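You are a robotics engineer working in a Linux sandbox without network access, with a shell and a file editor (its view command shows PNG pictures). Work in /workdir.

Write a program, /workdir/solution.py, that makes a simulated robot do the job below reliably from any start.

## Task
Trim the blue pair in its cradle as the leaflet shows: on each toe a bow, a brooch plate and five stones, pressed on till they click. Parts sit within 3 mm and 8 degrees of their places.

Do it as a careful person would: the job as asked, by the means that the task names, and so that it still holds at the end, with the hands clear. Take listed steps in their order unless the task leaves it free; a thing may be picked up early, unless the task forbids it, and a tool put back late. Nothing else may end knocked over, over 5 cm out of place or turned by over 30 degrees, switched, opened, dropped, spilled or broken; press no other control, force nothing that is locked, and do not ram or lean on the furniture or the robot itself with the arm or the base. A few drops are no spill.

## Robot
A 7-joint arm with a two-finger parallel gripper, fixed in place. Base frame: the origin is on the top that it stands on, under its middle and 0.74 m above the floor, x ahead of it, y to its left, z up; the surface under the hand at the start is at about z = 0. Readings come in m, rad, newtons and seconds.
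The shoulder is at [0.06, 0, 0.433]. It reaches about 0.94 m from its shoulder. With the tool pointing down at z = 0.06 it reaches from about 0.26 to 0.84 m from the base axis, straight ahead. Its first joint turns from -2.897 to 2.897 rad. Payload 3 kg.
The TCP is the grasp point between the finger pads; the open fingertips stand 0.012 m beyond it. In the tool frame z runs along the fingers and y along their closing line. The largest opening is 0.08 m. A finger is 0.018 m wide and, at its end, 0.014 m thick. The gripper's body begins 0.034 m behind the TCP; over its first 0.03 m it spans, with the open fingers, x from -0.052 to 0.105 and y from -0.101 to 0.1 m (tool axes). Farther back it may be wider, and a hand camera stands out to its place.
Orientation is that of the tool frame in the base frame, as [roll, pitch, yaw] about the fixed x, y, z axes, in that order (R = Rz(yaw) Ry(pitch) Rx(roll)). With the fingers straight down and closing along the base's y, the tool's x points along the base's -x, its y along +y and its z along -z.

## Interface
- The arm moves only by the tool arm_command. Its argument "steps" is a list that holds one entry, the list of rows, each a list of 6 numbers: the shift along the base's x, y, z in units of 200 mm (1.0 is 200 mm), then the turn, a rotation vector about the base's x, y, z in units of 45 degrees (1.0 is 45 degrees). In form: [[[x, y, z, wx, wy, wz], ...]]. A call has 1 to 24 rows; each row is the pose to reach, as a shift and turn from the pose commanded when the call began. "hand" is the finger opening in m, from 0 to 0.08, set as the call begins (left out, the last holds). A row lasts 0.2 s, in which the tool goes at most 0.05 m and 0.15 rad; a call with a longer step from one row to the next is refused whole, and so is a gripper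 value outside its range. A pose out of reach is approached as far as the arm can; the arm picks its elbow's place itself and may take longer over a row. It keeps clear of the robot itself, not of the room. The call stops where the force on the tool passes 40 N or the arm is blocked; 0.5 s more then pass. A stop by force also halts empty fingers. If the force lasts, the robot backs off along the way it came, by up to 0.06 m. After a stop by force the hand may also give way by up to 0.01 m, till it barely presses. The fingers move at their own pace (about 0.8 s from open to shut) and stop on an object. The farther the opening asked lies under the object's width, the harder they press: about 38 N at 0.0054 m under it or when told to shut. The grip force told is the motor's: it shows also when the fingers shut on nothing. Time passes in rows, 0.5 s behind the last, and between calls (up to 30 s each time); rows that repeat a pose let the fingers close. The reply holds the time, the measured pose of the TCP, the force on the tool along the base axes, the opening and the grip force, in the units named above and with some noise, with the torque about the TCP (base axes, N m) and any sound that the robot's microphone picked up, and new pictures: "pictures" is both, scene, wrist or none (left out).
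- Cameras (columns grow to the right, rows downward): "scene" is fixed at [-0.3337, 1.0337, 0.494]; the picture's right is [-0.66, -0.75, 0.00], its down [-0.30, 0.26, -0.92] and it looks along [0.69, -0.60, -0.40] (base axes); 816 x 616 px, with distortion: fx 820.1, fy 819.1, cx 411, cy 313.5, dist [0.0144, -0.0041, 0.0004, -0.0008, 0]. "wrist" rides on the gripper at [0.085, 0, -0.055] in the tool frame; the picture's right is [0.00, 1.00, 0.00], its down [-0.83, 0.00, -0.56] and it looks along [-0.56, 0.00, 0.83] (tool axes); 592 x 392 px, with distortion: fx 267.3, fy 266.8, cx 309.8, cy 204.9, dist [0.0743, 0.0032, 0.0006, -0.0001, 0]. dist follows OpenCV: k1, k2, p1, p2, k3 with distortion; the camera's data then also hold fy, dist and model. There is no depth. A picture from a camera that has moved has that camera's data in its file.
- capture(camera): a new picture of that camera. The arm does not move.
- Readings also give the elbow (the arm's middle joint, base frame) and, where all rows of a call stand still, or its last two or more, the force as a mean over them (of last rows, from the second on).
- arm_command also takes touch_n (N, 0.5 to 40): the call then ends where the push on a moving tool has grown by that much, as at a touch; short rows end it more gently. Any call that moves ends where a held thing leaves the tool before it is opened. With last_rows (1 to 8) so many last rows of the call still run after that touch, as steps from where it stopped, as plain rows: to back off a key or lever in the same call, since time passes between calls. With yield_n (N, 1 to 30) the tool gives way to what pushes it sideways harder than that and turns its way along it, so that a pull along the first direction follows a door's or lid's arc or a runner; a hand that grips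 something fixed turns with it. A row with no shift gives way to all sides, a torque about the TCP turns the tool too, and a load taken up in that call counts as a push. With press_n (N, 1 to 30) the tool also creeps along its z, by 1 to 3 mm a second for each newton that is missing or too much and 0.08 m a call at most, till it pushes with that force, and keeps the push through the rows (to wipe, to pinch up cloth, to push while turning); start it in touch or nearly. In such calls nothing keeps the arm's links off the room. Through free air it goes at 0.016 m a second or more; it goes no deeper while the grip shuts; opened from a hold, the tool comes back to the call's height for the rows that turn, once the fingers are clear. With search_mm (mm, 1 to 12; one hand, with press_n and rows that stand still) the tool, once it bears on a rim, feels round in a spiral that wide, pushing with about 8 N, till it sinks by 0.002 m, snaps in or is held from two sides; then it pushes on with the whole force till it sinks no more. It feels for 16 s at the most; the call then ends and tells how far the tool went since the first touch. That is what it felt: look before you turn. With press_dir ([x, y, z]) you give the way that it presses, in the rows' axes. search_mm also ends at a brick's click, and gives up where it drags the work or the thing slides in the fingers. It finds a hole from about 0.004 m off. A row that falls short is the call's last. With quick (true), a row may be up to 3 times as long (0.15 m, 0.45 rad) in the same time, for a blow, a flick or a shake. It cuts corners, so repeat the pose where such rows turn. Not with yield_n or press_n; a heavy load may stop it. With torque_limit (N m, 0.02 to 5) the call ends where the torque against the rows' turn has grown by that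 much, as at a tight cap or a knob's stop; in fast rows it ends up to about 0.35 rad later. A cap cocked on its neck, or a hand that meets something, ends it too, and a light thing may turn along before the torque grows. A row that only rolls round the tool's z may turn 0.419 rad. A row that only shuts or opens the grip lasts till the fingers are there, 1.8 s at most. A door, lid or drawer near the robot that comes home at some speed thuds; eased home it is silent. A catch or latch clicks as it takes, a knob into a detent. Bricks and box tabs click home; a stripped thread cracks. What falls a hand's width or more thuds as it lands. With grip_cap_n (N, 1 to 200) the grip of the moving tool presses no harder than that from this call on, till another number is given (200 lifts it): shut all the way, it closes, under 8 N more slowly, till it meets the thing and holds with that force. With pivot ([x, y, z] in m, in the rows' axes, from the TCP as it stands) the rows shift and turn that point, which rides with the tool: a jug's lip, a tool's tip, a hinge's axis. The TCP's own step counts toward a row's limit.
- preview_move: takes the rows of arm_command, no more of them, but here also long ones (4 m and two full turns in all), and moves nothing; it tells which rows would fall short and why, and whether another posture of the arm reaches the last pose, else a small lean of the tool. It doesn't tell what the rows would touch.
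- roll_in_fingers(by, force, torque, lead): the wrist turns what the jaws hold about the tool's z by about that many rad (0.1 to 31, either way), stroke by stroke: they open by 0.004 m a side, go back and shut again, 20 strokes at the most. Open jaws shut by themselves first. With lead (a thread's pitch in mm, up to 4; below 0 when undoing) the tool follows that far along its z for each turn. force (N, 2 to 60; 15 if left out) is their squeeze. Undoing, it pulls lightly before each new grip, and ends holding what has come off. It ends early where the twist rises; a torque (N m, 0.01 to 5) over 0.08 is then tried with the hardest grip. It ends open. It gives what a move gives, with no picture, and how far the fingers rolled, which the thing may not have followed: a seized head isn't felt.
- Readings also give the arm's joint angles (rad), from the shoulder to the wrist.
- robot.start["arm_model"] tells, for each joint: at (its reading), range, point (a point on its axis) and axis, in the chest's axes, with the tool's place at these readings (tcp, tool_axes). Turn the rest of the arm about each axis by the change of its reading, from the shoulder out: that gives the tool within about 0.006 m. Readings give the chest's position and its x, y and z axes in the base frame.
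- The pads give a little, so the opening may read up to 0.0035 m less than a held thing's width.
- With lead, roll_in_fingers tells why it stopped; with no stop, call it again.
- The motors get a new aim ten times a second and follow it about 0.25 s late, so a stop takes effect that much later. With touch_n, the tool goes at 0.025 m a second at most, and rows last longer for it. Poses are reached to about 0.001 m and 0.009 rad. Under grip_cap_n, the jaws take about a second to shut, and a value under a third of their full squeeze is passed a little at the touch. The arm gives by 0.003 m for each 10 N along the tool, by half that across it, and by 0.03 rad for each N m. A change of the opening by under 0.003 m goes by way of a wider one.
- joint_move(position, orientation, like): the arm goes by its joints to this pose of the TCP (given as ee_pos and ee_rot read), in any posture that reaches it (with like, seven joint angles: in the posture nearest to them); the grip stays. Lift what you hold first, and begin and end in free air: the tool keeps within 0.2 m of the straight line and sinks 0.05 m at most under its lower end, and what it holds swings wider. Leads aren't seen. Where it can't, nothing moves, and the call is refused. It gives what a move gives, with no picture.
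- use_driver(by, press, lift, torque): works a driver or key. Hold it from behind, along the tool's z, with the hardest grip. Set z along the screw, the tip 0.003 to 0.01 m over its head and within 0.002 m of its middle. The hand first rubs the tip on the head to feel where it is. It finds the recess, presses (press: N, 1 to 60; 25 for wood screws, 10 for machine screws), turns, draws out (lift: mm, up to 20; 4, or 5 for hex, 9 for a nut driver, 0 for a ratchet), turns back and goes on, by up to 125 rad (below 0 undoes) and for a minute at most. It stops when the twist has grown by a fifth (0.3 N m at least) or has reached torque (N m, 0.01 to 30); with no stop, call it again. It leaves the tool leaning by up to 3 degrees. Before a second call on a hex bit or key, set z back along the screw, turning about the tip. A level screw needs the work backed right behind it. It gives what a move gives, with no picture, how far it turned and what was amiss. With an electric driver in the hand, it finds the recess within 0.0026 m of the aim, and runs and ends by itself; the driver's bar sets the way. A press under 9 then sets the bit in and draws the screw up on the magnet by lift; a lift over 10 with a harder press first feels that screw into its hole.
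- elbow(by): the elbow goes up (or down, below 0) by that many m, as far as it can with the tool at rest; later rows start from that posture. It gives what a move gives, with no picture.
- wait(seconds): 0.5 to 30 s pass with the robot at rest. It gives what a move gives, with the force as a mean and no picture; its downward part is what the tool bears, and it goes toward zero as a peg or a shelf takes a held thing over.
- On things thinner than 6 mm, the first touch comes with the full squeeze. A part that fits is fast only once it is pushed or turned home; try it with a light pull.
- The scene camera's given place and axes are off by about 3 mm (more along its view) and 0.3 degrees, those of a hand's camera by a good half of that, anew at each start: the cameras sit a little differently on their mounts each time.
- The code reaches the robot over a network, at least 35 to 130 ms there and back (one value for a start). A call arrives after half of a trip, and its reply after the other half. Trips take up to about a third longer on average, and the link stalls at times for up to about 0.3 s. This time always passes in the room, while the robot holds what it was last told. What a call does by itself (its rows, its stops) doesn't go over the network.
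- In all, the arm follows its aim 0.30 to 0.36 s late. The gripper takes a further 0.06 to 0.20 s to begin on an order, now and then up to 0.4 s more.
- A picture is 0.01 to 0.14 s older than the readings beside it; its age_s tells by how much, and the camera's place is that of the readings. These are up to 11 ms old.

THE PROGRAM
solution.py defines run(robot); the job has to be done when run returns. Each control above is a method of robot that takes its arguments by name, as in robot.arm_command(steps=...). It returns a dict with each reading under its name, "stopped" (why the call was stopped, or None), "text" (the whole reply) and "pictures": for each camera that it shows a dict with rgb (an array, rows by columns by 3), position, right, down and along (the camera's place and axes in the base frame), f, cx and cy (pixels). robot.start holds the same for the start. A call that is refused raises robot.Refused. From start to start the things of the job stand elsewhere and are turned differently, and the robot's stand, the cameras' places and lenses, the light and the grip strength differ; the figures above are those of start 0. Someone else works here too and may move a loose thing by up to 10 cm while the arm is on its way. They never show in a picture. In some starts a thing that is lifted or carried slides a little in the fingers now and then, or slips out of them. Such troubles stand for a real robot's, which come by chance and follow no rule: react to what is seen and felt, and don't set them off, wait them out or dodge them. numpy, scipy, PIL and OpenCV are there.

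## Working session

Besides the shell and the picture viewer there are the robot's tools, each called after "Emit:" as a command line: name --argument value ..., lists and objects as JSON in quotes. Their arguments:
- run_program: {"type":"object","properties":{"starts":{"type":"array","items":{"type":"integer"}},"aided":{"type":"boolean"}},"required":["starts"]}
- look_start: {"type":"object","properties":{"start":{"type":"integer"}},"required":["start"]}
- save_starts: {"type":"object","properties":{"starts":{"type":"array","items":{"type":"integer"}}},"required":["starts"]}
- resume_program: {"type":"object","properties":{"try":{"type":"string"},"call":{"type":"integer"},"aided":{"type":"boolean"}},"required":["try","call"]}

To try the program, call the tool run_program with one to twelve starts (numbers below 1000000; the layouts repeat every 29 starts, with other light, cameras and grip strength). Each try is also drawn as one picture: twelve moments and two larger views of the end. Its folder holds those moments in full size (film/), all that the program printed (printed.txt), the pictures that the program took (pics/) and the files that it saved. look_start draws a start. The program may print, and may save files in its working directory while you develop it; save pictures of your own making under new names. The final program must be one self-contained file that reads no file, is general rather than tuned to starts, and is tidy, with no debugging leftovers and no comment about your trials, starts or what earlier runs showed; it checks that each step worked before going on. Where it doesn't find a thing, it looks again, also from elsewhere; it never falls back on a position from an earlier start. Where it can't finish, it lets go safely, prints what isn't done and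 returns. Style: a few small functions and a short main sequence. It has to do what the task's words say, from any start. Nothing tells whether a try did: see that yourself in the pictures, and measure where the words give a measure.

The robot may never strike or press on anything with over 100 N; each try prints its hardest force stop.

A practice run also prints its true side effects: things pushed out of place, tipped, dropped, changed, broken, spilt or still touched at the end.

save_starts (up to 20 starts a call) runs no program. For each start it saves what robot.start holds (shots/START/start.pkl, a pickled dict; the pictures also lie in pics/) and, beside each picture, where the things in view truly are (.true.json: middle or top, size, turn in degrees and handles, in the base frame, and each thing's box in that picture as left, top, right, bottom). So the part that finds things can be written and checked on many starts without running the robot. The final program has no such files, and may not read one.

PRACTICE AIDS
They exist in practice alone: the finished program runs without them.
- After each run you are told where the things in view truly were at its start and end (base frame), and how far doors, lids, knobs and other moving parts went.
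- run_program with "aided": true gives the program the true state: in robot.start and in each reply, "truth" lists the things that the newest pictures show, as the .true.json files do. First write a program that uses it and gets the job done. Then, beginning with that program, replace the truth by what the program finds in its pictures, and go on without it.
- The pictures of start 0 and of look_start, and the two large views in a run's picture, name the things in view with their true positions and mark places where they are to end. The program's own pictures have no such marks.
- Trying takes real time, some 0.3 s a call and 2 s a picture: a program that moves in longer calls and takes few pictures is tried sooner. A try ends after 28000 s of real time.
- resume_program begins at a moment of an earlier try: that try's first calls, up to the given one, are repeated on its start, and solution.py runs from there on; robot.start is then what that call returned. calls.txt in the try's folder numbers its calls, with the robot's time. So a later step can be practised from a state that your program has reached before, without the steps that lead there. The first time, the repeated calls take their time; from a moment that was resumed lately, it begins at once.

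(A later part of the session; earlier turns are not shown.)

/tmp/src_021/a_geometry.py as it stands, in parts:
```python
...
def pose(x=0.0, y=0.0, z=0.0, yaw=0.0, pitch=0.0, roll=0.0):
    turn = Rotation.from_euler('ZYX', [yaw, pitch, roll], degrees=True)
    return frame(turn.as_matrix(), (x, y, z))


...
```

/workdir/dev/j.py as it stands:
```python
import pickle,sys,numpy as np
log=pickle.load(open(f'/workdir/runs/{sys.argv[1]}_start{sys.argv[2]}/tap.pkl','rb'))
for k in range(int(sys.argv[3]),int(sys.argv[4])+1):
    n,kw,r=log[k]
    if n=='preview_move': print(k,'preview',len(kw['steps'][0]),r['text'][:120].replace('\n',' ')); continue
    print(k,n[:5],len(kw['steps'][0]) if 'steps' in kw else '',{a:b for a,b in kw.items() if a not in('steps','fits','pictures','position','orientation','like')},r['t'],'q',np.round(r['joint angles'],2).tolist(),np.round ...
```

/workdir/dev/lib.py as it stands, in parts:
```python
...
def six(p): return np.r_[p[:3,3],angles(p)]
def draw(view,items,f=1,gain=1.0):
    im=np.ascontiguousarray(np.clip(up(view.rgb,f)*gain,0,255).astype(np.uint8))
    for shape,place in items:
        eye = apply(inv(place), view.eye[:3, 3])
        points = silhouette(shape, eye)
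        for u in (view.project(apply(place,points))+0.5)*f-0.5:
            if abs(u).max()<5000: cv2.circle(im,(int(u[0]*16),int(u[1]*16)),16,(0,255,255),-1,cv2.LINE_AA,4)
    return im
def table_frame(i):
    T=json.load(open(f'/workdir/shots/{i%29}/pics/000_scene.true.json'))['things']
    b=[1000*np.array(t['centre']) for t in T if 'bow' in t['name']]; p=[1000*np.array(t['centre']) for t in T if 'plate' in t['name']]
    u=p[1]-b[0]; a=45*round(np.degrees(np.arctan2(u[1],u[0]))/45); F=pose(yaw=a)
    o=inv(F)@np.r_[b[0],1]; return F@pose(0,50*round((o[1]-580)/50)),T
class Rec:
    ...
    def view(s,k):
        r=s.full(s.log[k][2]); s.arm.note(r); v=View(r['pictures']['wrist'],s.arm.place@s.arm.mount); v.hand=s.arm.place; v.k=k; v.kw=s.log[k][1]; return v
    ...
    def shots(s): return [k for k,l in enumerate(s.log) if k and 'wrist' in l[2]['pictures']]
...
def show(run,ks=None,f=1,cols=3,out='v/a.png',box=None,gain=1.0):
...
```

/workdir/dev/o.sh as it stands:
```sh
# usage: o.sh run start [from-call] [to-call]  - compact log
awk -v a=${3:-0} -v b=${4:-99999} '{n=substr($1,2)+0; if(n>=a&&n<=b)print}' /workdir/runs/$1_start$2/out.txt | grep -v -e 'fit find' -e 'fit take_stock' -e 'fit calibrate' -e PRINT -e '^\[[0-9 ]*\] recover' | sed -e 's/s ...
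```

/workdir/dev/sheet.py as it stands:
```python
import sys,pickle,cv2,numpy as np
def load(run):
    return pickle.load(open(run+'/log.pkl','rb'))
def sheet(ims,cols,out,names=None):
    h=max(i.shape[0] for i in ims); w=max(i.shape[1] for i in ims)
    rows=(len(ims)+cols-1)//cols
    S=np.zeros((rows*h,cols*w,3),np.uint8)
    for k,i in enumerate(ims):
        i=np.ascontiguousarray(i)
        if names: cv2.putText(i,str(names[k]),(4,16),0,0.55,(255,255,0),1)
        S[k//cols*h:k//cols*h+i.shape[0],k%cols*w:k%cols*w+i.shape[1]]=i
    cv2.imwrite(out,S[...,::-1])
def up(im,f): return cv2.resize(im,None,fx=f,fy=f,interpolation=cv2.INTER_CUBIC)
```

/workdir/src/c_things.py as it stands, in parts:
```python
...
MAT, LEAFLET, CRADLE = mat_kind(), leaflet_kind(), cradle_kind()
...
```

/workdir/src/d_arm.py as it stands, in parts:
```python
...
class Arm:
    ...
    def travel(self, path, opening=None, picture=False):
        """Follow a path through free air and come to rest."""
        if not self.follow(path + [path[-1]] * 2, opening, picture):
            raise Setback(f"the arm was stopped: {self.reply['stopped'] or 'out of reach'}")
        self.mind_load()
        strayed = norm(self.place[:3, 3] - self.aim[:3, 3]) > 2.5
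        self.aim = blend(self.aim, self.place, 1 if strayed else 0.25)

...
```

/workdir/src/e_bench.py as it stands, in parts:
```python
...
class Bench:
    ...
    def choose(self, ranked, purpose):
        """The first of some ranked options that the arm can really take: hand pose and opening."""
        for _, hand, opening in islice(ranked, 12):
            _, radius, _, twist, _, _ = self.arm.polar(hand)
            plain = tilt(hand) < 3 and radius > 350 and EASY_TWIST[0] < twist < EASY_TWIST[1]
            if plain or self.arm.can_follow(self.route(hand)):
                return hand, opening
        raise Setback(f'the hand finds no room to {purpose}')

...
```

Emit:
run_program --starts '[32,34,2,10,12,14,18,20,23,0]' --aided true

```text
start 32: the program ran to its end; ended at 966 s after 401 calls; force stops 0; side effects: none; picture: runs/026_start32/film.png
truly, at the start (base frame, m): shoe cradle middle [0.395, -0.001, 0.027], turned -171.0 degrees; blue left shoe middle [0.424, -0.347, 0.063], turned -79.0 degrees; blue right shoe middle [0.368, -0.2, 0.063], turned 90.0 degrees; white bow middle [0.23, 0.38, 0.024], turned -90.0 degrees; gold brooch plate middle [0.373, 0.38, 0.025], turned -90.0 degrees; white bow middle [0.298, 0.38, 0.024], turned -90.0 degrees; gold brooch plate middle [0.447, 0.38, 0.025], turned -90.0 degrees; pink stone middle [0.318, 0.477, 0.015], turned 79.0 degrees; pink stone middle [0.311, 0.25, 0.015], turned -147.0 degrees; pink stone middle [0.407, 0.246, 0.015], turned -77.0 degrees; pink stone middle [0.405, 0.197, 0.015], turned 73.0 degrees; green centre stone middle [0.173, 0.322, 0.018], turned 80.0 degrees; pink stone middle [0.518, 0.291, 0.015], turned 48.0 degrees; pink stone middle [0.229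, 0.323, 0.015], turned -17.0 degrees; pink stone middle [0.225, 0.217, 0.015], turned -16.0 degrees; pink stone middle [0.451, 0.445, 0.015], turned 162.0 degrees
truly, at the end (base frame, m): shoe cradle middle [0.395, -0.001, 0.027], turned -171.0 degrees; blue left shoe middle [0.341, -0.01, 0.081], turned 9.0 degrees; blue right shoe middle [0.449, 0.01, 0.081], turned 10.0 degrees; white bow middle [0.332, 0.046, 0.075], turned -172.0 degrees; gold brooch plate middle [0.373, 0.38, 0.025], turned -90.0 degrees; white bow middle [0.344, 0.096, 0.047], turned 175.0 degrees; gold brooch plate middle [0.447, 0.38, 0.025], turned -90.0 degrees; pink stone middle [0.318, 0.477, 0.015], turned 79.0 degrees; pink stone middle [0.311, 0.25, 0.015], turned -147.0 degrees; pink stone middle [0.407, 0.246, 0.015], turned -77.0 degrees; pink stone middle [0.405, 0.197, 0.015], turned 73.0 degrees; green centre stone middle [0.173, 0.322, 0.018], turned 80.0 degrees; pink stone middle [0.518, 0.291, 0.015], turned 48.0 degrees; pink stone middle [0.229, 0.323, 0.015], turned -17.0 degrees; pink stone middle [0.225, 0.217, 0.015], turned -16.0 degrees; pink stone middle [0.451, 0.445, 0.015], turned 162.0 degrees
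Not done: bow on the right shoe, brooch plate on the left shoe, brooch
cpu 468 calls 402

start 34: the program ran to its end; ended at 808 s after 311 calls; force stops 0; side effects: none; picture: runs/026_start34/film.png
truly, at the start (base frame, m): shoe cradle middle [0.375, 0.27, 0.027], turned -90.0 degrees; blue left shoe middle [0.369, -0.065, 0.063], turned 90.0 degrees; blue right shoe middle [0.368, 0.05, 0.063], turned 90.0 degrees; white bow middle [0.23, 0.63, 0.024], turned -90.0 degrees; gold brooch plate middle [0.373, 0.63, 0.025], turned -90.0 degrees; white bow middle [0.298, 0.63, 0.024], turned -90.0 degrees; gold brooch plate middle [0.447, 0.63, 0.025], turned -90.0 degrees; pink stone middle [0.452, 0.448, 0.015], turned 97.0 degrees; pink stone middle [0.253, 0.447, 0.015], turned -151.0 degrees; pink stone middle [0.405, 0.439, 0.015], turned 178.0 degrees; pink stone middle [0.356, 0.716, 0.015], turned -53.0 degrees; green centre stone middle [0.175, 0.444, 0.018], turned -161.0 degrees; pink stone middle [0.5, 0.408, 0.015], turned 24.0 degrees; pink stone middle [0.444, 0.543, 0.015], turned -42.0 degrees; pink stone middle [0.304, 0.693, 0.015], turned -83.0 degrees; pink stone middle [0.172, 0.589, 0.015], turned 55.0 degrees
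truly, at the end (base frame, m): shoe cradle middle [0.375, 0.27, 0.027], turned -90.0 degrees; blue left shoe middle [0.375, 0.214, 0.081], turned 90.0 degrees; blue right shoe middle [0.374, 0.326, 0.081], turned 90.0 degrees; white bow middle [0.319, 0.214, 0.075], turned -90.0 degrees; gold brooch plate middle [0.225, 0.438, 0.013], turned -61.0 degrees; white bow middle [0.317, 0.326, 0.075], turned -89.0 degrees; gold brooch plate middle [0.447, 0.63, 0.025], turned -90.0 degrees; pink stone middle [0.452, 0.448, 0.015], turned 97.0 degrees; pink stone middle [0.253, 0.447, 0.015], turned -151.0 degrees; pink stone middle [0.405, 0.439, 0.015], turned 178.0 degrees; pink stone middle [0.356, 0.716, 0.015], turned -53.0 degrees; green centre stone middle [0.175, 0.444, 0.018], turned -161.0 degrees; pink stone middle [0.205, 0.404, 0.015], turned 94.0 degrees; pink stone middle [0.444, 0.543, 0.015], turned -42.0 degrees; pink stone middle [0.304, 0.693, 0.015], turned -83.0 degrees; pink stone middle [0.172, 0.589, 0.015], turned 55.0 degrees
Not done: brooch plate on the left shoe, brooch plate on the right sho
cpu 423 calls 312

start 2: the program ran to its end; ended at 918 s after 360 calls; force stops 0; side effects: none; picture: runs/026_start2/film.png
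truly, at the start (base frame, m): shoe cradle middle [0.513, -0.035, 0.027], turned 49.0 degrees; blue left shoe middle [0.25, -0.271, 0.063], turned 45.0 degrees; blue right shoe middle [0.331, -0.19, 0.063], turned 45.0 degrees; white bow middle [0.644, 0.318, 0.024], turned -135.0 degrees; gold brooch plate middle [0.745, 0.217, 0.025], turned -135.0 degrees; white bow middle [0.692, 0.27, 0.024], turned -135.0 degrees; gold brooch plate middle [0.797, 0.165, 0.025], turned -135.0 degrees; pink stone middle [0.73, 0.151, 0.015], turned -100.0 degrees; pink stone middle [0.566, 0.342, 0.015], turned -68.0 degrees; pink stone middle [0.716, 0.339, 0.015], turned 103.0 degrees; pink stone middle [0.652, 0.181, 0.015], turned 171.0 degrees; green centre stone middle [0.775, 0.086, 0.018], turned 108.0 degrees; pink stone middle [0.8, 0.242, 0.015], turned 4.0 degrees; pink stone middle [0.483, 0.283, 0.006], turned 63.0 degrees; pink stone middle [0.528, 0.196, 0.015], turned 169.0 degrees; pink stone middle [0.375, 0.095, 0.015], turned -86.0 degrees
truly, at the end (base frame, m): shoe cradle middle [0.513, -0.035, 0.027], turned 49.0 degrees; blue left shoe middle [0.551, 0.005, 0.081], turned -130.0 degrees; blue right shoe middle [0.478, -0.08, 0.081], turned -130.0 degrees; white bow middle [0.594, -0.031, 0.075], turned -130.0 degrees; gold brooch plate middle [0.495, 0.212, 0.013], turned 17.0 degrees; white bow middle [0.521, -0.117, 0.075], turned -130.0 degrees; gold brooch plate middle [0.521, -0.116, 0.082], turned 140.0 degrees; pink stone middle [0.73, 0.151, 0.015], turned -100.0 degrees; pink stone middle [0.566, 0.342, 0.015], turned -68.0 degrees; pink stone middle [0.716, 0.339, 0.015], turned 103.0 degrees; pink stone middle [0.652, 0.181, 0.015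], turned 171.0 degrees; green centre stone middle [0.775, 0.086, 0.018], turned 108.0 degrees; pink stone middle [0.8, 0.242, 0.015], turned 4.0 degrees; pink stone middle [0.483, 0.283, 0.006], turned 63.0 degrees; pink stone middle [0.487, 0.197, 0.018], turned -144.0 degrees; pink stone middle [0.376, 0.095, 0.015], turned -86.0 degrees
Not done: pink stone on the left shoe, pink stone on the left shoe, pi
cpu 452 calls 361

start 10: the program ran to its end; ended at 1100 s after 429 calls; force stops 0; side effects: none; picture: runs/026_start10/film.png
truly, at the start (base frame, m): shoe cradle middle [0.375, 0.22, 0.027], turned -90.0 degrees; blue left shoe middle [0.43, -0.136, 0.063], turned 92.0 degrees; blue right shoe middle [0.368, 0.0, 0.063], turned 90.0 degrees; white bow middle [0.23, 0.58, 0.024], turned -90.0 degrees; gold brooch plate middle [0.373, 0.58, 0.025], turned -90.0 degrees; white bow middle [0.298, 0.58, 0.024], turned -90.0 degrees; gold brooch plate middle [0.447, 0.58, 0.025], turned -90.0 degrees; pink stone middle [0.263, 0.434, 0.015], turned 78.0 degrees; pink stone middle [0.214, 0.655, 0.015], turned -84.0 degrees; pink stone middle [0.458, 0.41, 0.015], turned -97.0 degrees; pink stone middle [0.468, 0.506, 0.015], turned -35.0 degrees; green centre stone middle [0.508, 0.552, 0.018], turned -109.0 degrees; pink stone middle [0.095, 0.551, 0.006], turned -32.0 degrees; pink stone middle [0.411, 0.51, 0.015], turned -29.0 degrees; pink stone middle [0.247, 0.376, 0.015], turned -101.0 degrees; pink stone middle [0.397, 0.674, 0.015], turned 140.0 degrees
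truly, at the end (base frame, m): shoe cradle middle [0.375, 0.22, 0.027], turned -90.0 degrees; blue left shoe middle [0.373, 0.165, 0.081], turned 90.0 degrees; blue right shoe middle [0.374, 0.275, 0.081], turned 91.0 degrees; white bow middle [0.318, 0.275, 0.075], turned -89.0 degrees; gold brooch plate middle [0.316, 0.165, 0.082], turned 0.0 degrees; white bow middle [0.317, 0.165, 0.075], turned -90.0 degrees; gold brooch plate middle [0.423, 0.512, 0.021], turned -70.0 degrees; pink stone middle [0.263, 0.434, 0.015], turned 78.0 degrees; pink stone middle [0.214, 0.655, 0.015], turned -84.0 degrees; pink stone middle [0.458, 0.41, 0.015], turned -97.0 degrees; pink stone middle [0.468, 0.506, 0.015], turned -35.0 degrees; green centre stone middle [0.508, 0.552, 0.018], turned -109.0 degrees; pink stone middle [0.095, 0.551, 0.006], turned -32.0 degrees; pink stone middle [0.411, 0.51, 0.015], turned -29.0 degrees; pink stone middle [0.249, 0.369, 0.015], turned -103.0 degrees; pink stone middle [0.397, 0.674, 0.015], turned 140.0 degrees
Not done: brooch plate on the right shoe, pink stone on the left shoe,
cpu 565 calls 430

start 12: the program ran to its end; ended at 870 s after 316 calls; force stops 0; side effects: none; picture: runs/026_start12/film.png
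truly, at the start (base frame, m): shoe cradle middle [0.342, 0.226, 0.027], turned -98.0 degrees; blue left shoe middle [0.392, -0.163, 0.063], turned 84.0 degrees; blue right shoe middle [0.391, -0.023, 0.063], turned -92.0 degrees; white bow middle [0.23, 0.58, 0.024], turned -90.0 degrees; gold brooch plate middle [0.373, 0.58, 0.025], turned -90.0 degrees; white bow middle [0.298, 0.58, 0.024], turned -90.0 degrees; gold brooch plate middle [0.447, 0.58, 0.025], turned -90.0 degrees; pink stone middle [0.025, 0.387, 0.006], turned 27.0 degrees; pink stone middle [0.388, 0.656, 0.015], turned 33.0 degrees; pink stone middle [0.186, 0.633, 0.015], turned -29.0 degrees; pink stone middle [0.507, 0.596, 0.015], turned 145.0 degrees; green centre stone middle [0.205, 0.503, 0.018], turned -159.0 degrees; pink stone middle [0.476, 0.673, 0.015], turned 71.0 degrees; pink stone middle [0.22, 0.443, 0.015], turned -164.0 degrees; pink stone middle [0.444, 0.465, 0.015], turned 163.0 degrees; pink stone middle [0.466, 0.413, 0.015], turned -3.0 degrees
truly, at the end (base frame, m): shoe cradle middle [0.342, 0.226, 0.027], turned -99.0 degrees; blue left shoe middle [0.332, 0.171, 0.081], turned 81.0 degrees; blue right shoe middle [0.349, 0.281, 0.081], turned 82.0 degrees; white bow middle [0.278, 0.228, 0.05], turned -60.0 degrees; gold brooch plate middle [0.373, 0.58, 0.025], turned -90.0 degrees; white bow middle [0.277, 0.18, 0.075], turned -99.0 degrees; gold brooch plate middle [0.447, 0.58, 0.025], turned -90.0 degrees; pink stone middle [0.025, 0.387, 0.006], turned 27.0 degrees; pink stone middle [0.388, 0.656, 0.015], turned 33.0 degrees; pink stone middle [0.186, 0.633, 0.015], turned -29.0 degrees; pink stone middle [0.507, 0.596, 0.015], turned 145.0 degrees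; green centre stone middle [0.205, 0.503, 0.018], turned -159.0 degrees; pink stone middle [0.476, 0.673, 0.015], turned 71.0 degrees; pink stone middle [0.22, 0.443, 0.015], turned -164.0 degrees; pink stone middle [0.444, 0.465, 0.015], turned 163.0 degrees; pink stone middle [0.466, 0.413, 0.015], turned -3.0 degrees
Not done: bow on the right shoe, brooch plate on the left shoe, brooch
cpu 472 calls 317

start 14: the program ran to its end; ended at 795 s after 303 calls; force stops 0; side effects: none; picture: runs/026_start14/film.png
truly, at the start (base frame, m): shoe cradle middle [0.456, -0.074, 0.027], turned -135.0 degrees; blue left shoe middle [0.279, -0.398, 0.063], turned -124.0 degrees; blue right shoe middle [0.296, -0.225, 0.063], turned 45.0 degrees; white bow middle [0.608, 0.283, 0.024], turned -135.0 degrees; gold brooch plate middle [0.709, 0.182, 0.025], turned -135.0 degrees; white bow middle [0.656, 0.235, 0.024], turned -135.0 degrees; gold brooch plate middle [0.762, 0.129, 0.025], turned -135.0 degrees; pink stone middle [0.483, 0.251, 0.015], turned 62.0 degrees; pink stone middle [0.75, 0.064, 0.015], turned 9.0 degrees; pink stone middle [0.748, 0.27, 0.015], turned 62.0 degrees; pink stone middle [0.7, -0.024, 0.015], turned 114.0 degrees; green centre stone middle [0.56, 0.144, 0.018], turned 46.0 degrees; pink stone middle [0.45, 0.213, 0.015], turned -111.0 degrees; pink stone middle [0.5, 0.209, 0.015], turned -173.0 degrees; pink stone middle [0.407, 0.185, 0.015], turned 139.0 degrees; pink stone middle [0.624, 0.137, 0.015], turned -15.0 degrees
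truly, at the end (base frame, m): shoe cradle middle [0.456, -0.074, 0.027], turned -135.0 degrees; blue left shoe middle [0.416, -0.112, 0.081], turned 45.0 degrees; blue right shoe middle [0.495, -0.035, 0.081], turned 45.0 degrees; white bow middle [0.61, 0.284, 0.024], turned -135.0 degrees; gold brooch plate middle [0.711, 0.183, 0.025], turned -135.0 degrees; white bow middle [0.658, 0.236, 0.024], turned -135.0 degrees; gold brooch plate middle [0.764, 0.13, 0.025], turned -135.0 degrees; pink stone middle [0.483, 0.251, 0.015], turned 62.0 degrees; pink stone middle [0.75, 0.064, 0.015], turned 9.0 degrees; pink stone middle [0.748, 0.27, 0.015], turned 62.0 degrees; pink stone middle [0.7, -0.024, 0.015], turned 114.0 degrees; green centre stone middle [0.56, 0.144, 0.018], turned 46.0 degrees; pink stone middle [0.45, 0.213, 0.015], turned -111.0 degrees; pink stone middle [0.5, 0.209, 0.015], turned -173.0 degrees; pink stone middle [0.407, 0.185, 0.015], turned 139.0 degrees; pink stone middle [0.624, 0.137, 0.015], turned -15.0 degrees
Not done: bow on the left shoe, bow on the right shoe, brooch plate on
cpu 436 calls 304

start 18: the program ran to its end; ended at 1085 s after 413 calls; force stops 0; side effects: none; picture: runs/026_start18/film.png
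truly, at the start (base frame, m): shoe cradle middle [0.491, -0.039, 0.027], turned -135.0 degrees; blue left shoe middle [0.201, -0.269, 0.063], turned 41.0 degrees; blue right shoe middle [0.325, -0.17, 0.063], turned -122.0 degrees; white bow middle [0.644, 0.318, 0.024], turned -135.0 degrees; gold brooch plate middle [0.745, 0.217, 0.025], turned -135.0 degrees; white bow middle [0.692, 0.27, 0.024], turned -135.0 degrees; gold brooch plate middle [0.797, 0.165, 0.025], turned -135.0 degrees; pink stone middle [0.73, 0.057, 0.015], turned -44.0 degrees; pink stone middle [0.438, 0.185, 0.015], turned -126.0 degrees; pink stone middle [0.691, 0.405, 0.015], turned -47.0 degrees; pink stone middle [0.619, 0.257, 0.015], turned 69.0 degrees; green centre stone middle [0.787, 0.059, 0.018], turned -67.0 degrees; pink stone middle [0.542, 0.295, 0.015], turned 71.0 degrees; pink stone middle [0.564, 0.093, 0.015], turned 32.0 degrees; pink stone middle [0.463, 0.23, 0.015], turned 71.0 degrees; pink stone middle [0.734, 0.322, 0.015], turned 166.0 degrees
truly, at the end (base frame, m): shoe cradle middle [0.491, -0.039, 0.027], turned -135.0 degrees; blue left shoe middle [0.452, -0.079, 0.081], turned 45.0 degrees; blue right shoe middle [0.529, 0.001, 0.081], turned 45.0 degrees; white bow middle [0.413, -0.039, 0.075], turned -135.0 degrees; gold brooch plate middle [0.459, -0.012, 0.036], turned 143.0 degrees; white bow middle [0.489, 0.042, 0.075], turned -134.0 degrees; gold brooch plate middle [0.413, -0.039, 0.082], turned -45.0 degrees; pink stone middle [0.73, 0.057, 0.015], turned -44.0 degrees; pink stone middle [0.438, 0.185, 0.015], turned -126.0 degrees; pink stone middle [0.691, 0.405, 0.015], turned -47.0 degrees; pink stone middle [0.619, 0.257,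 0.015], turned 69.0 degrees; green centre stone middle [0.787, 0.059, 0.018], turned -67.0 degrees; pink stone middle [0.542, 0.295, 0.015], turned 71.0 degrees; pink stone middle [0.564, 0.093, 0.015], turned 32.0 degrees; pink stone middle [0.463, 0.23, 0.015], turned 71.0 degrees; pink stone middle [0.734, 0.322, 0.015], turned 166.0 degrees
Not done: brooch plate on the right shoe, pink stone on the left shoe,
cpu 460 calls 414

start 20: the program ran to its end; ended at 952 s after 336 calls; force stops 0; side effects: none; picture: runs/026_start20/film.png
truly, at the start (base frame, m): shoe cradle middle [0.491, -0.039, 0.027], turned -135.0 degrees; blue left shoe middle [0.288, -0.291, 0.063], turned 41.0 degrees; blue right shoe middle [0.331, -0.19, 0.063], turned 45.0 degrees; white bow middle [0.644, 0.318, 0.024], turned -135.0 degrees; gold brooch plate middle [0.745, 0.217, 0.025], turned -135.0 degrees; white bow middle [0.692, 0.27, 0.024], turned -135.0 degrees; gold brooch plate middle [0.797, 0.165, 0.025], turned -135.0 degrees; pink stone middle [0.646, 0.048, 0.015], turned -83.0 degrees; pink stone middle [0.524, 0.237, 0.015], turned -123.0 degrees; pink stone middle [0.563, 0.252, 0.015], turned 50.0 degrees; pink stone middle [0.578, 0.088, 0.015], turned -137.0 degrees; green centre stone middle [0.475, 0.185, 0.018], turned 114.0 degrees; pink stone middle [0.38, 0.138, 0.015], turned 77.0 degrees; pink stone middle [0.689, -0.017, 0.015], turned -72.0 degrees; pink stone middle [0.456, 0.365, 0.006], turned -1.0 degrees; pink stone middle [0.393, 0.09, 0.015], turned 63.0 degrees
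truly, at the end (base frame, m): shoe cradle middle [0.491, -0.039, 0.027], turned -135.0 degrees; blue left shoe middle [0.451, -0.077, 0.081], turned 45.0 degrees; blue right shoe middle [0.529, 0.002, 0.081], turned 45.0 degrees; white bow middle [0.471, 0.097, 0.044], turned -141.0 degrees; gold brooch plate middle [0.745, 0.217, 0.025], turned -135.0 degrees; white bow middle [0.412, -0.037, 0.075], turned -135.0 degrees; gold brooch plate middle [0.797, 0.165, 0.025], turned -135.0 degrees; pink stone middle [0.646, 0.048, 0.015], turned -83.0 degrees; pink stone middle [0.524, 0.237, 0.015], turned -123.0 degrees; pink stone middle [0.563, 0.252, 0.015], turned 50.0 degrees; pink stone middle [0.578, 0.088, 0.015], turned -137.0 degrees; green centre stone middle [0.475, 0.185, 0.018], turned 114.0 degrees; pink stone middle [0.38, 0.138, 0.015], turned 77.0 degrees; pink stone middle [0.689, -0.017, 0.015], turned -72.0 degrees; pink stone middle [0.456, 0.365, 0.006], turned -1.0 degrees; pink stone middle [0.393, 0.09, 0.015], turned 63.0 degrees
Not done: bow on the right shoe, brooch plate on the left shoe, brooch
cpu 554 calls 337

start 23: the program ran to its end; ended at 908 s after 409 calls; force stops 0; side effects: none; picture: runs/026_start23/film.png
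truly, at the start (base frame, m): shoe cradle middle [0.459, -0.056, 0.027], turned 38.0 degrees; blue left shoe middle [0.223, -0.293, 0.063], turned 41.0 degrees; blue right shoe middle [0.331, -0.19, 0.063], turned 45.0 degrees; white bow middle [0.644, 0.318, 0.024], turned -135.0 degrees; gold brooch plate middle [0.745, 0.217, 0.025], turned -135.0 degrees; white bow middle [0.692, 0.27, 0.024], turned -135.0 degrees; gold brooch plate middle [0.797, 0.165, 0.025], turned -135.0 degrees; pink stone middle [0.704, 0.141, 0.015], turned -161.0 degrees; pink stone middle [0.806, 0.093, 0.015], turned -38.0 degrees; pink stone middle [0.709, 0.091, 0.015], turned 153.0 degrees; pink stone middle [0.693, -0.016, 0.015], turned 115.0 degrees; green centre stone middle [0.638, -0.01, 0.018], turned 124.0 degrees; pink stone middle [0.631, 0.076, 0.015], turned -88.0 degrees; pink stone middle [0.711, 0.008, 0.015], turned 174.0 degrees; pink stone middle [0.563, 0.262, 0.015], turned 124.0 degrees; pink stone middle [0.477, 0.245, 0.015], turned 52.0 degrees
truly, at the end (base frame, m): shoe cradle middle [0.459, -0.056, 0.027], turned 38.0 degrees; blue left shoe middle [0.504, -0.021, 0.081], turned -142.0 degrees; blue right shoe middle [0.416, -0.091, 0.081], turned -143.0 degrees; white bow middle [0.539, -0.065, 0.075], turned -142.0 degrees; gold brooch plate middle [0.539, -0.065, 0.082], turned -52.0 degrees; white bow middle [0.451, -0.137, 0.075], turned -142.0 degrees; gold brooch plate middle [0.45, -0.136, 0.082], turned 128.0 degrees; pink stone middle [0.433, -0.134, 0.087], turned -123.0 degrees; pink stone middle [0.448, -0.153, 0.087], turned 74.0 degrees; pink stone middle [0.452, -0.119, 0.087], turned 102.0 degrees; pink stone middle [0.541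, -0.048, 0.087], turned -84.0 degrees; green centre stone middle [0.451, -0.136, 0.09], turned 87.0 degrees; pink stone middle [0.556, -0.067, 0.087], turned -64.0 degrees; pink stone middle [0.467, -0.138, 0.087], turned -177.0 degrees; pink stone middle [0.537, -0.082, 0.087], turned 27.0 degrees; pink stone middle [0.522, -0.063, 0.087], turned 0.0 degrees
Both shoes are trimmed.
cpu 261 calls 410

start 0: the program ran to its end; ended at 993 s after 389 calls; force stops 0; side effects: none; picture: runs/026_start0/film.png
truly, at the start (base frame, m): shoe cradle middle [0.375, 0.32, 0.027], turned -90.0 degrees; blue left shoe middle [0.413, -0.08, 0.063], turned -99.0 degrees; blue right shoe middle [0.466, 0.128, 0.061], turned 78.0 degrees; white bow middle [0.23, 0.68, 0.024], turned -90.0 degrees; gold brooch plate middle [0.373, 0.68, 0.025], turned -90.0 degrees; white bow middle [0.298, 0.68, 0.024], turned -90.0 degrees; gold brooch plate middle [0.447, 0.68, 0.025], turned -90.0 degrees; pink stone middle [0.232, 0.753, 0.015], turned 139.0 degrees; pink stone middle [0.458, 0.474, 0.015], turned -8.0 degrees; pink stone middle [0.187, 0.569, 0.015], turned 10.0 degrees; pink stone middle [0.243, 0.514, 0.015], turned 94.0 degrees; green centre stone middle [0.46, 0.565, 0.018], turned 128.0 degrees; pink stone middle [0.437, 0.614, 0.015], turned 60.0 degrees; pink stone middle [0.203, 0.762, 0.015], turned -1.0 degrees; pink stone middle [0.172, 0.701, 0.015], turned 135.0 degrees; pink stone middle [0.334, 0.464, 0.015], turned -113.0 degrees
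truly, at the end (base frame, m): shoe cradle middle [0.375, 0.32, 0.027], turned -90.0 degrees; blue left shoe middle [0.375, 0.265, 0.081], turned 90.0 degrees; blue right shoe middle [0.373, 0.377, 0.081], turned 90.0 degrees; white bow middle [0.319, 0.266, 0.075], turned -90.0 degrees; gold brooch plate middle [0.319, 0.265, 0.082], turned -90.0 degrees; white bow middle [0.317, 0.377, 0.075], turned -89.0 degrees; gold brooch plate middle [0.365, 0.476, 0.013], turned -89.0 degrees; pink stone middle [0.232, 0.753, 0.015], turned 139.0 degrees; pink stone middle [0.458, 0.474, 0.015], turned -8.0 degrees; pink stone middle [0.187, 0.569, 0.015], turned 10.0 degrees; pink stone middle [0.335, 0.542, 0.015], turned 97.0 degrees; green centre stone middle [0.46, 0.565, 0.018], turned 128.0 degrees; pink stone middle [0.437, 0.614, 0.015], turned 60.0 degrees; pink stone middle [0.203, 0.762, 0.015], turned -1.0 degrees; pink stone middle [0.172, 0.701, 0.015], turned 135.0 degrees; pink stone middle [0.336, 0.464, 0.015], turned -114.0 degrees
Not done: brooch plate on the right shoe, pink stone on the left shoe,
cpu 476 calls 390
```

```bash
cd /workdir; for s in 32 34 2 10 12 14 18 20 23 0; do echo == $s; grep -E "SETBACK|DROP|POP|push_home|FAILED|its limit|DONE [0-9]" runs/026_start$s/out.txt | grep -v "has slipped out" | sed -E -e 's/SETBACK in [a-z_]* //' -e 's/^\[([0-9]+) [0-9]+\]/\1/' -e 's/do_step DONE ([0-9]+).*/ok\1/' -e 's/brooch //' -e 's/DROP ([a-z ]*) \[([-0-9]+)[.0-9]*, ([-0-9]+)[.0-9]*, ([-0-9]+).*/DROP \1(\2,\3,\4)/' -e 's/the hand finds //' -e 's/the arm was stopped: //' | cut -c1-60 | tr '\n' ';' | cut -c1-1000; echo; done
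```

```text
== 32
70 out of reach;91 no room to look;107 no room to look;123 no room to look;157 ok1;186 ok2;200 DROP bow(333,57,100);236 ok3;241 no bow was found;255 no bow was found;269 no bow was found;298 no bow was found;312 no bow was found;327 no bow was found;357 no bow was found;381 no bow was found;395 no bow was found;

== 34
62 ok1;95 ok2;117 ok3;136 ok4;149 DROP plate(369,483,57);175 DROP plate(224,438,56);191 no room to grip the plate;220 no room to grip the plate;234 no room to grip the plate;248 no room to grip the plate;277 no room to grip the plate;291 no room to grip the plate;305 no room to grip the plate;

== 2
52 ok1;79 ok2;91 DROP bow(636,83,94);129 ok3;153 ok4;179 ok5;199 ok6;211 DROP pink stone(577,-31,101);239 the pink stone did not go home;254 the plate is not where it was;280 the plate is not where it was;292 the plate is not where it was;304 the plate is not where it was;330 the plate is not where it was;342 the plate is not where it was;354 the plate is not where it was;

== 10
40 stopped in row 5: the held thing left the tool; the comma;73 ok1;95 ok2;107 DROP bow(231,353,79);127 the fingers met something above the bow;150 DROP bow(249,313,95);195 ok3;213 ok4;233 ok5;245 DROP plate(418,510,49);261 no plate was found;279 no plate was found;312 no plate was found;328 no plate was found;349 no plate was found;385 no plate was found;403 no plate was found;423 no plate was found;

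== 12
43 DROP right shoe(356,96,59);77 ok1;103 ok2;116 DROP bow(283,195,100);136 no bow was found;165 ok3;169 no bow was found;184 no bow was found;198 no bow was found;226 no bow was found;240 no bow was found;254 no bow was found;281 no bow was found;296 no bow was found;310 no bow was found;

== 14
37 DROP right shoe(361,-117,70);72 ok1;100 ok2;108 the fingers met something above the bow;127 the fingers met something above the bow;148 the fingers met something above the bow;182 the fingers met something above the bow;200 the fingers met something above the bow;219 the fingers met something above the bow;256 the fingers met something above the bow;278 the fingers met something above the bow;297 the fingers met something above the bow;

== 18
57 ok1;81 ok2;101 ok3;126 ok4;137 DROP plate(479,12,111);155 no plate was found;190 ok5;198 no plate was found;219 no plate was found;239 no plate was found;276 no plate was found;301 no plate was found;327 no plate was found;355 no plate was found;381 no plate was found;407 no plate was found;

== 20
45 ok1;59 stopped in row 11: the held thing left the tool; the comm;89 ok2;101 DROP bow(472,89,111);117 no bow was found;131 no bow was found;176 ok3;180 no bow was found;195 no bow was found;210 no bow was found;238 no bow was found;253 no bow was found;269 no bow was found;297 no bow was found;313 no bow was found;330 no bow was found;

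== 23
41 DROP right shoe(339,-206,68);75 ok1;100 ok2;114 ok3;125 DROP bow(616,33,78);166 ok4;182 ok5;205 ok6;221 ok7;238 ok8;250 DROP pink stone(624,60,58);277 ok9;296 ok10;310 ok11;325 ok12;341 ok13;356 ok14;380 ok15;397 POP centre stone 0;399 ok16;

== 0
50 ok1;77 ok2;100 ok3;111 DROP bow(323,472,96);137 the bow is not between the fingers as it should be;177 ok4;188 DROP plate(356,522,85);225 ok5;238 DROP plate(365,476,147);256 no room to grip the plate;270 no room to grip the plate;299 no room to grip the plate;313 no room to grip the plate;327 no room to grip the plate;355 no room to grip the plate;369 no room to grip the plate;383 no room to grip the plate;
```

```bash
cd /workdir; for f in runs/0{19,20,21,22,23,25,26}_*/out.txt; do awk -v f=$f '/\] locate \(/{k=$0; sub(/.*locate \(./,"",k); sub(/.,.*/,"",k); k=substr(k,1,12)} /\] pick /{n++} /DROP/{d=1} /SETBACK.*(left the tool|slipped out)/{ if(!d) s=s " " k ";"; d=0} END{print substr(f,6,11), n, s}' $f; done | awk '{t+=$2; if(NF>2) print} END{print "picks",t}'; W=200 sh dev/o.sh 026 14 100 112; python3 dev/j.py 026 14 104 109; W=200 sh dev/o.sh 026 2 211 245 | grep -v genexpr
```

```text
021_start42 2  left shoe;
023_start34 17  ; brooch plate;
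023_start37 16  pink stone;
023_start56 17  left shoe;
025_start34 20  left shoe;
025_start37 18  pink stone;
025_start42 20  right shoe; pink stone;
026_start10 8  right shoe;
026_start20 5  left shoe;
picks 531
[100 240]    fit fit_shoe [-0.7,0.5,-0.5,0.1,0.1,-0.3] q0.86
[100 240]    fit fit_shoe [-0.1,-0.0,0.1,0.0,0.0,-0.0] q0.84
[100 240]    fit <genexpr> [-1.1,0.1,0.0,-0.0,0.0,0.0] q0.49
[100 240]    fit verify_shoe [-0.6,1.1,0.0,-0.0,0.0,0.0] q0.85
[100 240] verify_shoe [-58.1,-54.7,18.0,-0.0,0.0,0.0] 
[100 240] do_step DONE 2 right shoe (4s)
[102 243]    fit <genexpr> [0.2,0.0,0.0,0.0,0.0,0.0] q0.73
[104 248] sightings [('bow',[610.6,286.3,15.0],0,1.22)] 
[104 248] locate ('bow',[610.6,286.3,12.0,135.8,0.0,0.0]) 
[107 252]     . touch [] z 33.1 F [-0.5,0.7,0.4] w 0.0297
[108 254] SETBACK in pick the fingers met something above the bow
[112 260]     joint_move [0.623,-0.145,-0.15,2.522,-0.026,0.763,-0.771] [0.483,-0.141,-0.005,2.519,0.003,0.764,-0.791]
104 arm_c 20 {'hand': 0.08} 248.0 q [0.65, 0.96, -0.15, 1.63, 0.23, 0.56, -0.42] [642.3, 322.7, 59.1] F [1.1, 0.5, -0.7] w 0.0798  
105 preview 4 every row is in reach
106 arm_c 6 {'hand': 0.03} 250.7 q [0.62, 0.9, -0.13, 1.82, 0.24, 0.44, -0.48] [610.3, 286.4, 46.4] F [0.3, 0.2, -0.5] w 0.0297  
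107 arm_c 6 {'touch_n': 4} 252.5 q [0.61, 0.93, -0.12, 1.79, 0.24, 0.43, -0.48] [611.5, 286.9, 33.1] F [-0.5, 0.7, 0.4] w 0.0297 stopped in row 6:  
108 arm_c 2 {} 253.6 q [0.61, 0.93, -0.12, 1.79, 0.24, 0.43, -0.48] [611.4, 286.8, 33.1] F [0.1, -0.5, 0.4] w 0.0297  
109 arm_c 2 {} 254.7 q [0.61, 0.93, -0.12, 1.79, 0.24, 0.43, -0.48] [611.4, 286.8, 33.1] F [-0.2, 0.1, 0.4] w 0.0297  
[211 456] DROP pink stone [577.1,-31.9,101.0,-40.7,-0.0,-0.2]
[213 459] SETBACK in seat the pink stone has slipped out
[217 466]     joint_move [-0.216,-0.154,0.159,2.527,0.038,0.763,-0.812] [-0.07,-0.143,0.007,2.524,0.003,0.756,-0.789]
[223 474] take_stock mat [466,-22,0] -45 s1.00; leafl [763,-21,0] -45 s1.00; cradl [513,-35,9] 139 s1.00; rack [719,240,9] -45 s0.78; centr [775,86,9] -0 s1.58; centr [608,137,9] -0 s1.42; pink  [730,
[227 507] sightings [('pink ',[576.5,-30.2,91.4],0,2.0)] (6s)
[227 507] locate ('pink stone',[576.5,-30.2,85.9,0.0,0.0,0.0]) (7s)
[231 522]    fit see_load [0.2,0.2,-2.1,-0.0,0.0,0.0] q1.00
[232 524] pick ([-1.9,1.9,13.8,-45.0,0.0,0.0],'w',12.2,'polar',[-3.0,516.0,124.0,-42.0,0.0,0.0],'grip',37.9) (4s)
[234 527]    fit see_load [0.3,-0.0,-0.2,-0.0,0.0,-0.0] q1.00
[237 532]     . touch [] z 101.8 F [0.5,0.9,0.9] w 0.0122
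[239 535]     . touch ['heard: snap'] z 98.5 F [-0.8,-0.2,0.1] w 0.0122
[239 535] SETBACK in seat the pink stone did not go home
[244 549]     . touch [] z 29.6 F [-0.4,-0.8,-0.1] w 0.0122
```

```bash
cd /workdir; W=230 sh dev/o.sh 026 32 24 140 | grep -v "fit \|preview" | cut -c1-200; python3 dev/j.py 026 32 68 78 | cut -c1-260; python3 - <<'E'
import sys; sys.path.insert(0,'/workdir/dev')
from lib import *
show('026_start14',[104],f=1.5,cols=1)
r=Rec('026_start14')
for x in r.log[104][1]['fits']: print(x[0],len(x[1]),six(x[2]),six(x[3]),round(x[4],2))
E
grep "take_stock m" runs/026_start14/out.txt | grep -o "rack[^;]*;[^;]*;" | head -4; W=200 sh dev/o.sh 026 34 175 192 | grep -v genexpr | cut -c1-150
```

```text
[24 63] take_stock mat [346,24,0] 0 s1.00; leafl [549,214,0] 0 s1.00; cradl [395,0,9] -81 s1.00; left  [479,-332,9] -167 s0.93; right [313,-201,9] 0 s0.90; rack [339,378,9] 0 s0.61; bow [297,382,21] 1
[24 63] explore DONE (57s)
[24 63] hemmed_in [232.2,12.1,9.0,0.0,0.0,0.0] 
[27 97] sightings [('centr',[231.1,11.6,18.5],0,2.0)] 
[35 112] pick ([-0.2,0.1,26.3,150.0,-15.0,0.0],'w',15.5,'polar',[4.0,171.0,60.0,146.0,-15.0,-0.0],'grip',38.9) 
[39 125]     . touch [] z 35.3 F [0.2,-0.8,0.0] w 0.0155
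[41 129] set_down [429.4,304.6,75.2,120.2,-15.1,0.1] (4s)
[42 134]     .  ['out of reach,approached as far as the arm can: row 5 (row 5: joint 5,6 at its end (1 is at the shoulder); sh'] z 165.8 F [-0.7,-1.2,0.7] w 0.0255
[53 144]     .  ['out of reach,approached as far as the arm can: row 1 (row 1: joint 6,7 at its end (1 is at the shoulder); sh'] z 189.9 F [-0.1,1.2,0.7] w 0.0796
[56 149]     .  ['out of reach,approached as far as the arm can: row 3 (row 3: joint 6,7 at its end (1 is at the shoulder); sh'] z 181.4 F [-0.6,-0.3,0.2] w 0.0796
[59 152] locate ('right shoe',[311.6,-200.1,9.0,0.1,0.0,0.0]) 
[67 166] pick ([86.3,3.3,32.2,-0.8,0.1,-0.0],'w',49.6,'polar',[-30.0,391.0,66.0,29.0,0.0,0.0],'grip',39.0) 
[69 168]     .  ['out of reach,approached as far as the arm can: row 4 (row 4: joint 6,7 at its end (1 is at the shoulder); sh'] z 169.5 F [-0.7,0.9,-1.2] w 0.0496
[70 170]     .  ['out of reach,approached as far as the arm can: row 4 (row 4: joint 6,7 at its end (1 is at the shoulder); sh'] z 99.5 F [0.0,1.1,-1.6] w 0.0496
[70 170] SETBACK in seat the arm was stopped: out of reach
[72 173]     .  ['out of reach,approached as far as the arm can: row 3 (row 3: joint 6,7 at its end (1 is at the shoulder); sh'] z 111.4 F [1.5,-0.2,-1.2] w 0.0496
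[73 175]     .  ['out of reach,approached as far as the arm can: row 5 (row 5: joint 6,7 at its end (1 is at the shoulder); sh'] z 148.2 F [-0.4,-0.5,-2.5] w 0.0496
[76 181]     . touch [] z 41.6 F [-0.2,-0.3,-0.9] w 0.0496
[78 185] set_down [428.7,-224.2,80.8,-0.0,0.2,0.2] 
[79 187]     .  ['out of reach,approached as far as the arm can: row 4 (row 4: joint 6,7 at its end (1 is at the shoulder); sh'] z 146.0 F [-0.2,0.2,-0.1] w 0.0598
[91 0] SETBACK in survey the hand finds no room to look
[93 193]     .  ['out of reach,approached as far as the arm can: row 3 (row 3: joint 6,7 at its end (1 is at the shoulder); sh'] z 157.7 F [0.6,0.1,-0.3] w 0.0598
[94 194]     .  ['out of reach,approached as far as the arm can: row 1 (row 1: joint 6,7 at its end (1 is at the shoulder); sh'] z 164.8 F [-0.1,-0.7,-0.4] w 0.0598
[95 195]     .  ['out of reach,approached as far as the arm can: row 1 (row 1: joint 6,7 at its end (1 is at the shoulder); sh'] z 172.9 F [0.6,0.1,-0.5] w 0.0598
[107 0] SETBACK in survey the hand finds no room to look
[109 201]     .  ['out of reach,approached as far as the arm can: row 2 (row 2: joint 6,7 at its end (1 is at the shoulder); sh'] z 178.2 F [0.4,-0.1,-0.1] w 0.0598
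[110 202]     .  ['out of reach,approached as far as the arm can: row 1 (row 1: joint 6,7 at its end (1 is at the shoulder); sh'] z 185.6 F [1.1,0.0,0.7] w 0.0598
[111 203]     .  ['out of reach,approached as far as the arm can: row 1 (row 1: joint 6,7 at its end (1 is at the shoulder); sh'] z 193.9 F [-0.8,-0.1,-0.4] w 0.0598
[123 0] SETBACK in survey the hand finds no room to look
[125 209]     .  ['out of reach,approached as far as the arm can: row 2 (row 2: joint 6,7 at its end (1 is at the shoulder); sh'] z 199.0 F [0.5,-0.2,-0.7] w 0.0598
[126 210]     .  ['out of reach,approached as far as the arm can: row 1 (row 1: joint 6,7 at its end (1 is at the shoulder); sh'] z 206.3 F [-0.3,-0.2,-0.6] w 0.0598
[127 212]     elbow [-0.145,0.475,-0.532,2.126,-2.674,-0.569,2.075] [-0.145,0.475,-0.532,2.124,-2.674,-0.571,2.075]
[128 217]     joint_move [-0.145,0.475,-0.532,2.124,-2.674,-0.571,2.075] [-0.538,-0.143,-0.014,2.522,-0.002,0.763,-0.785]
[134 224] take_stock mat [346,24,0] 0 s1.00; leafl [549,214,0] 0 s1.00; cradl [395,0,9] -81 s1.00; left  [479,-333,9] -167 s0.93; right [343,-228,9] 0 s0.91; rack [339,378,9] 0 s0.62; bow [297,379,21]
68 preview 15 would fall short: row 6, 7, 8, 9, 10, 11, 12, 13, 14, 15 (row 6: joint 6, 7 at its end (1 is at the shoulder); short by 
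69 arm_c 9 {} 168.4 q [-0.21, 0.58, -0.42, 2.06, -2.72, -0.57, 2.08] [424.6, -211.3, 169.5] F [-0.7, 0.9, -1.2] w 0.0496  ['out of reach, approached as far as the arm can: row 4 (row 4: joint 6, 7 at its end (1 is at the shoulder); short by 0.011 m and 0.017 r
70 arm_c 18 {} 170.4 q [0.04, 0.82, -0.64, 2.05, -2.21, -0.57, 2.07] [456.8, -176.5, 99.5] F [0.0, 1.1, -1.6] w 0.0496  ['out of reach, approached as far as the arm can: row 4 (row 4: joint 6, 7 at its end (1 is at the shoulder); short by 0.005 m and 0.035 rad
71 arm_c 2 {} 171.7 q [0.04, 0.82, -0.64, 2.05, -2.21, -0.57, 2.07] [456.7, -176.6, 99.7] F [0.2, 0.5, -1.6] w 0.0496  
72 arm_c 4 {} 173.1 q [0.05, 0.79, -0.65, 2.07, -2.22, -0.57, 2.06] [455.2, -176.4, 111.4] F [1.5, -0.2, -1.2] w 0.0496  ['out of reach, approached as far as the arm can: row 3 (row 3: joint 6, 7 at its end (1 is at the shoulder); short by 0.008 m and 0.017 ra
73 arm_c 10 {} 175.2 q [-0.12, 0.67, -0.42, 1.98, -2.65, -0.57, 2.07] [464.8, -180.5, 148.2] F [-0.4, -0.5, -2.5] w 0.0496  ['out of reach, approached as far as the arm can: row 5 (row 5: joint 6, 7 at its end (1 is at the shoulder); short by 0.038 m and 0.017
74 preview 4 every row is in reach
75 arm_c 6 {} 178.6 q [-0.22, 0.89, -0.48, 1.99, -2.26, -0.48, 1.77] [426.1, -224.1, 52.9] F [0.5, 0.1, -1.4] w 0.0496  
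76 arm_c 9 {'touch_n': 2} 181.1 q [-0.23, 0.92, -0.48, 1.96, -2.24, -0.48, 1.77] [428.3, -224.2, 41.6] F [-0.2, -0.3, -0.9] w 0.0496 stopped in row 9:  
77 arm_c 2 {'hand': 0.0596} 183.1 q [-0.23, 0.92, -0.48, 1.96, -2.24, -0.48, 1.77] [428.4, -224.2, 41.8] F [-0.1, -0.5, -0.3] w 0.0598  
78 arm_c 6 {} 185.1 q [-0.16, 0.85, -0.55, 2.0, -2.27, -0.55, 1.8] [428.7, -224.2, 80.8] F [0.0, -0.5, 0.4] w 0.0598  
examine_small 220 [ 324.2 -162.     0.   -44.8    0.     0. ] [ 323.8 -162.4    0.   -44.9    0.     0. ] 0.05
examine_small 108 [687.6 211.1   0.  -42.9   0.    0. ] [688.8 212.6   0.  -43.    0.    0. ] 0.1
sightings 102 [618.4 295.2   0.  139.4   0.    0. ] [618.3 295.7   0.  139.8   0.    0. ] 0.28
sightings 102 [614.4 289.9   3.  134.9   0.    0. ] [613.7 290.    3.  136.9   0.    0. ] 0.31
sightings 102 [613.1 288.6  12.  134.9   0.    0. ] [610.6 286.3  12.  135.8   0.    0. ] 0.37
sightings 102 [646.4 268.6  12.   45.    0.    0. ] [647.1 267.8  12.   44.2   0.    0. ] 0.12
rack [688, 212, 0] -43 s0.63; bow [659, 243, 12] -40 s0.98;
rack [689, 208, 0] -43 s0.62; bow [659, 238, 12] -40 s0.97;
rack [688, 211, 0] -43 s0.61; bow [660, 244, 12] 131 s0.98;
rack [688, 211, 0] -43 s0.63; bow [658, 241, 12] -40 s0.97;
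[175 394] DROP brooch plate [224.5,438.3,56.3,119.4,-0.2,-0.2]
[177 397] SETBACK in seat the brooch plate has slipped out
[181 404]     joint_move [0.84,-0.15,0.368,2.519,0.072,0.771,-0.84] [1.133,-0.145,0.07,2.522,0.016,0.763,-0.799]
[187 413] take_stock mat [344,265,0] -0 s1.00; leafl [545,487,0] 0 s1.00; cradl [375,270,9] -0 s1.00; rack [339,628,9] 178 s0.73; brooc [223,439,9] 26
[191 444] sightings [('brooc',[224.4,438.7,11.6],0,1.9)] 
[191 444] locate ('brooch plate',[224.4,438.7,9.0,29.3,0.0,0.0]) 
[191 444] SETBACK in pick the hand finds no room to grip the brooch plate
```

View /workdir/v/a.png

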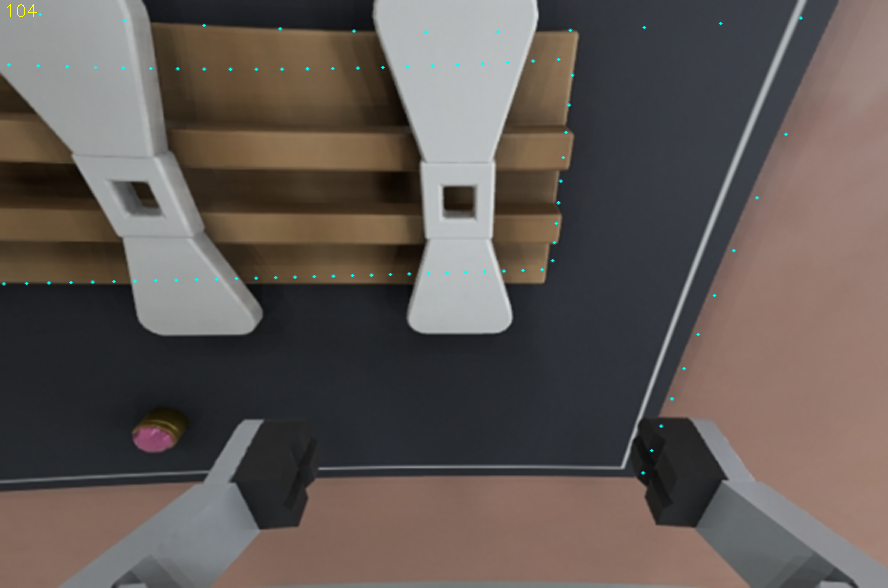

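```bash
cd /workdir; sed -n 1,14p runs/026_start14/out.txt | cut -c1-200; python3 - <<'E'
import sys; sys.path.insert(0,'/workdir/dev')
from lib import *
r=Rec('026_start14'); ks=r.shots()[:3]; print(ks)
F,T=table_frame(14); print(six(F@pose(345,224)))
ims=[]
for k in ks:
    v=r.view(k); fits=[x for x in r.log[k][1].get('fits',[]) if len(x[1])==220]
    for x in fits: print(k,x[0],six(x[2]),six(x[3]),round(x[4],2))
    ims.append(draw(v,[(MAT.shape,pose(324.2,-162,0,-44.8))],1))
sheet(ims,3,'v/a.png',ks)
E
```

```text
[3 4]    fit find [1.6, -3.6, 0.0, 1.5, 0.0, 0.0] q0.75
[9 12]    fit find [2.9, -1.5, 0.0, 0.2, 0.0, 0.0] q0.57
[9 12]    fit find [4.1, -0.3, 0.0, 0.0, 0.0, 0.0] q0.55
[9 12]    fit find [1.7, -0.4, 0.0, 1.2, 0.0, 0.0] q0.99
[9 12]    fit take_stock [-0.0, 0.0, 0.0, -0.0, 0.0, 0.0] q0.56
[9 12]    fit take_stock [0.3, 2.3, 0.0, -0.1, 0.0, 0.0] q0.57
[9 12]    fit find [1.7, -0.5, 0.0, 1.2, 0.0, 0.0] q0.99
[9 12] take_stock mat [325, -161, 0] -45 s1.00; leafl [734, -34, 0] -45 s1.00; cradl [456, -71, 9] -45 s1.00; right [255, -184, 9] -45 s0.94; left  [328, -426, 9] 148 s0.90; rack [688, 212, 0] -43 s0.
[15 50]    fit calibrate [1.7, -1.8, -0.0, -0.0, 0.0, 0.0] q0.71
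[15 50]    fit calibrate [0.1, 0.0, 0.0, 0.0, 0.0, 0.0] q0.70
[15 50] calibrate [-83.5, -2.0, 55.5, 89.9, -0.1, 145.8] 
[22 62]    fit take_stock [0.5, -2.6, 0.0, -0.0, 0.0, 0.0] q0.56
[22 62]    fit take_stock [0.7, -1.2, 0.0, 0.1, 0.0, 0.0] q0.55
[22 62]    fit find [1.7, -0.6, 0.0, 1.2, 0.0, 0.0] q0.98
[3, 6, 9]
[437.7 -50.2   0.  -45.    0.    0. ]
3 find [ 324.7 -167.7    0.   133.9    0.     0. ] [ 326.1 -164.     0.   135.4    0.     0. ] 0.75
9 find [ 326.1 -164.     0.   135.     0.     0. ] [ 325.2 -160.9    0.   135.2    0.     0. ] 0.57
9 take_stock [ 325.2 -160.9    0.   -44.8    0.     0. ] [ 325.2 -160.9    0.   -44.8    0.     0. ] 0.56
```

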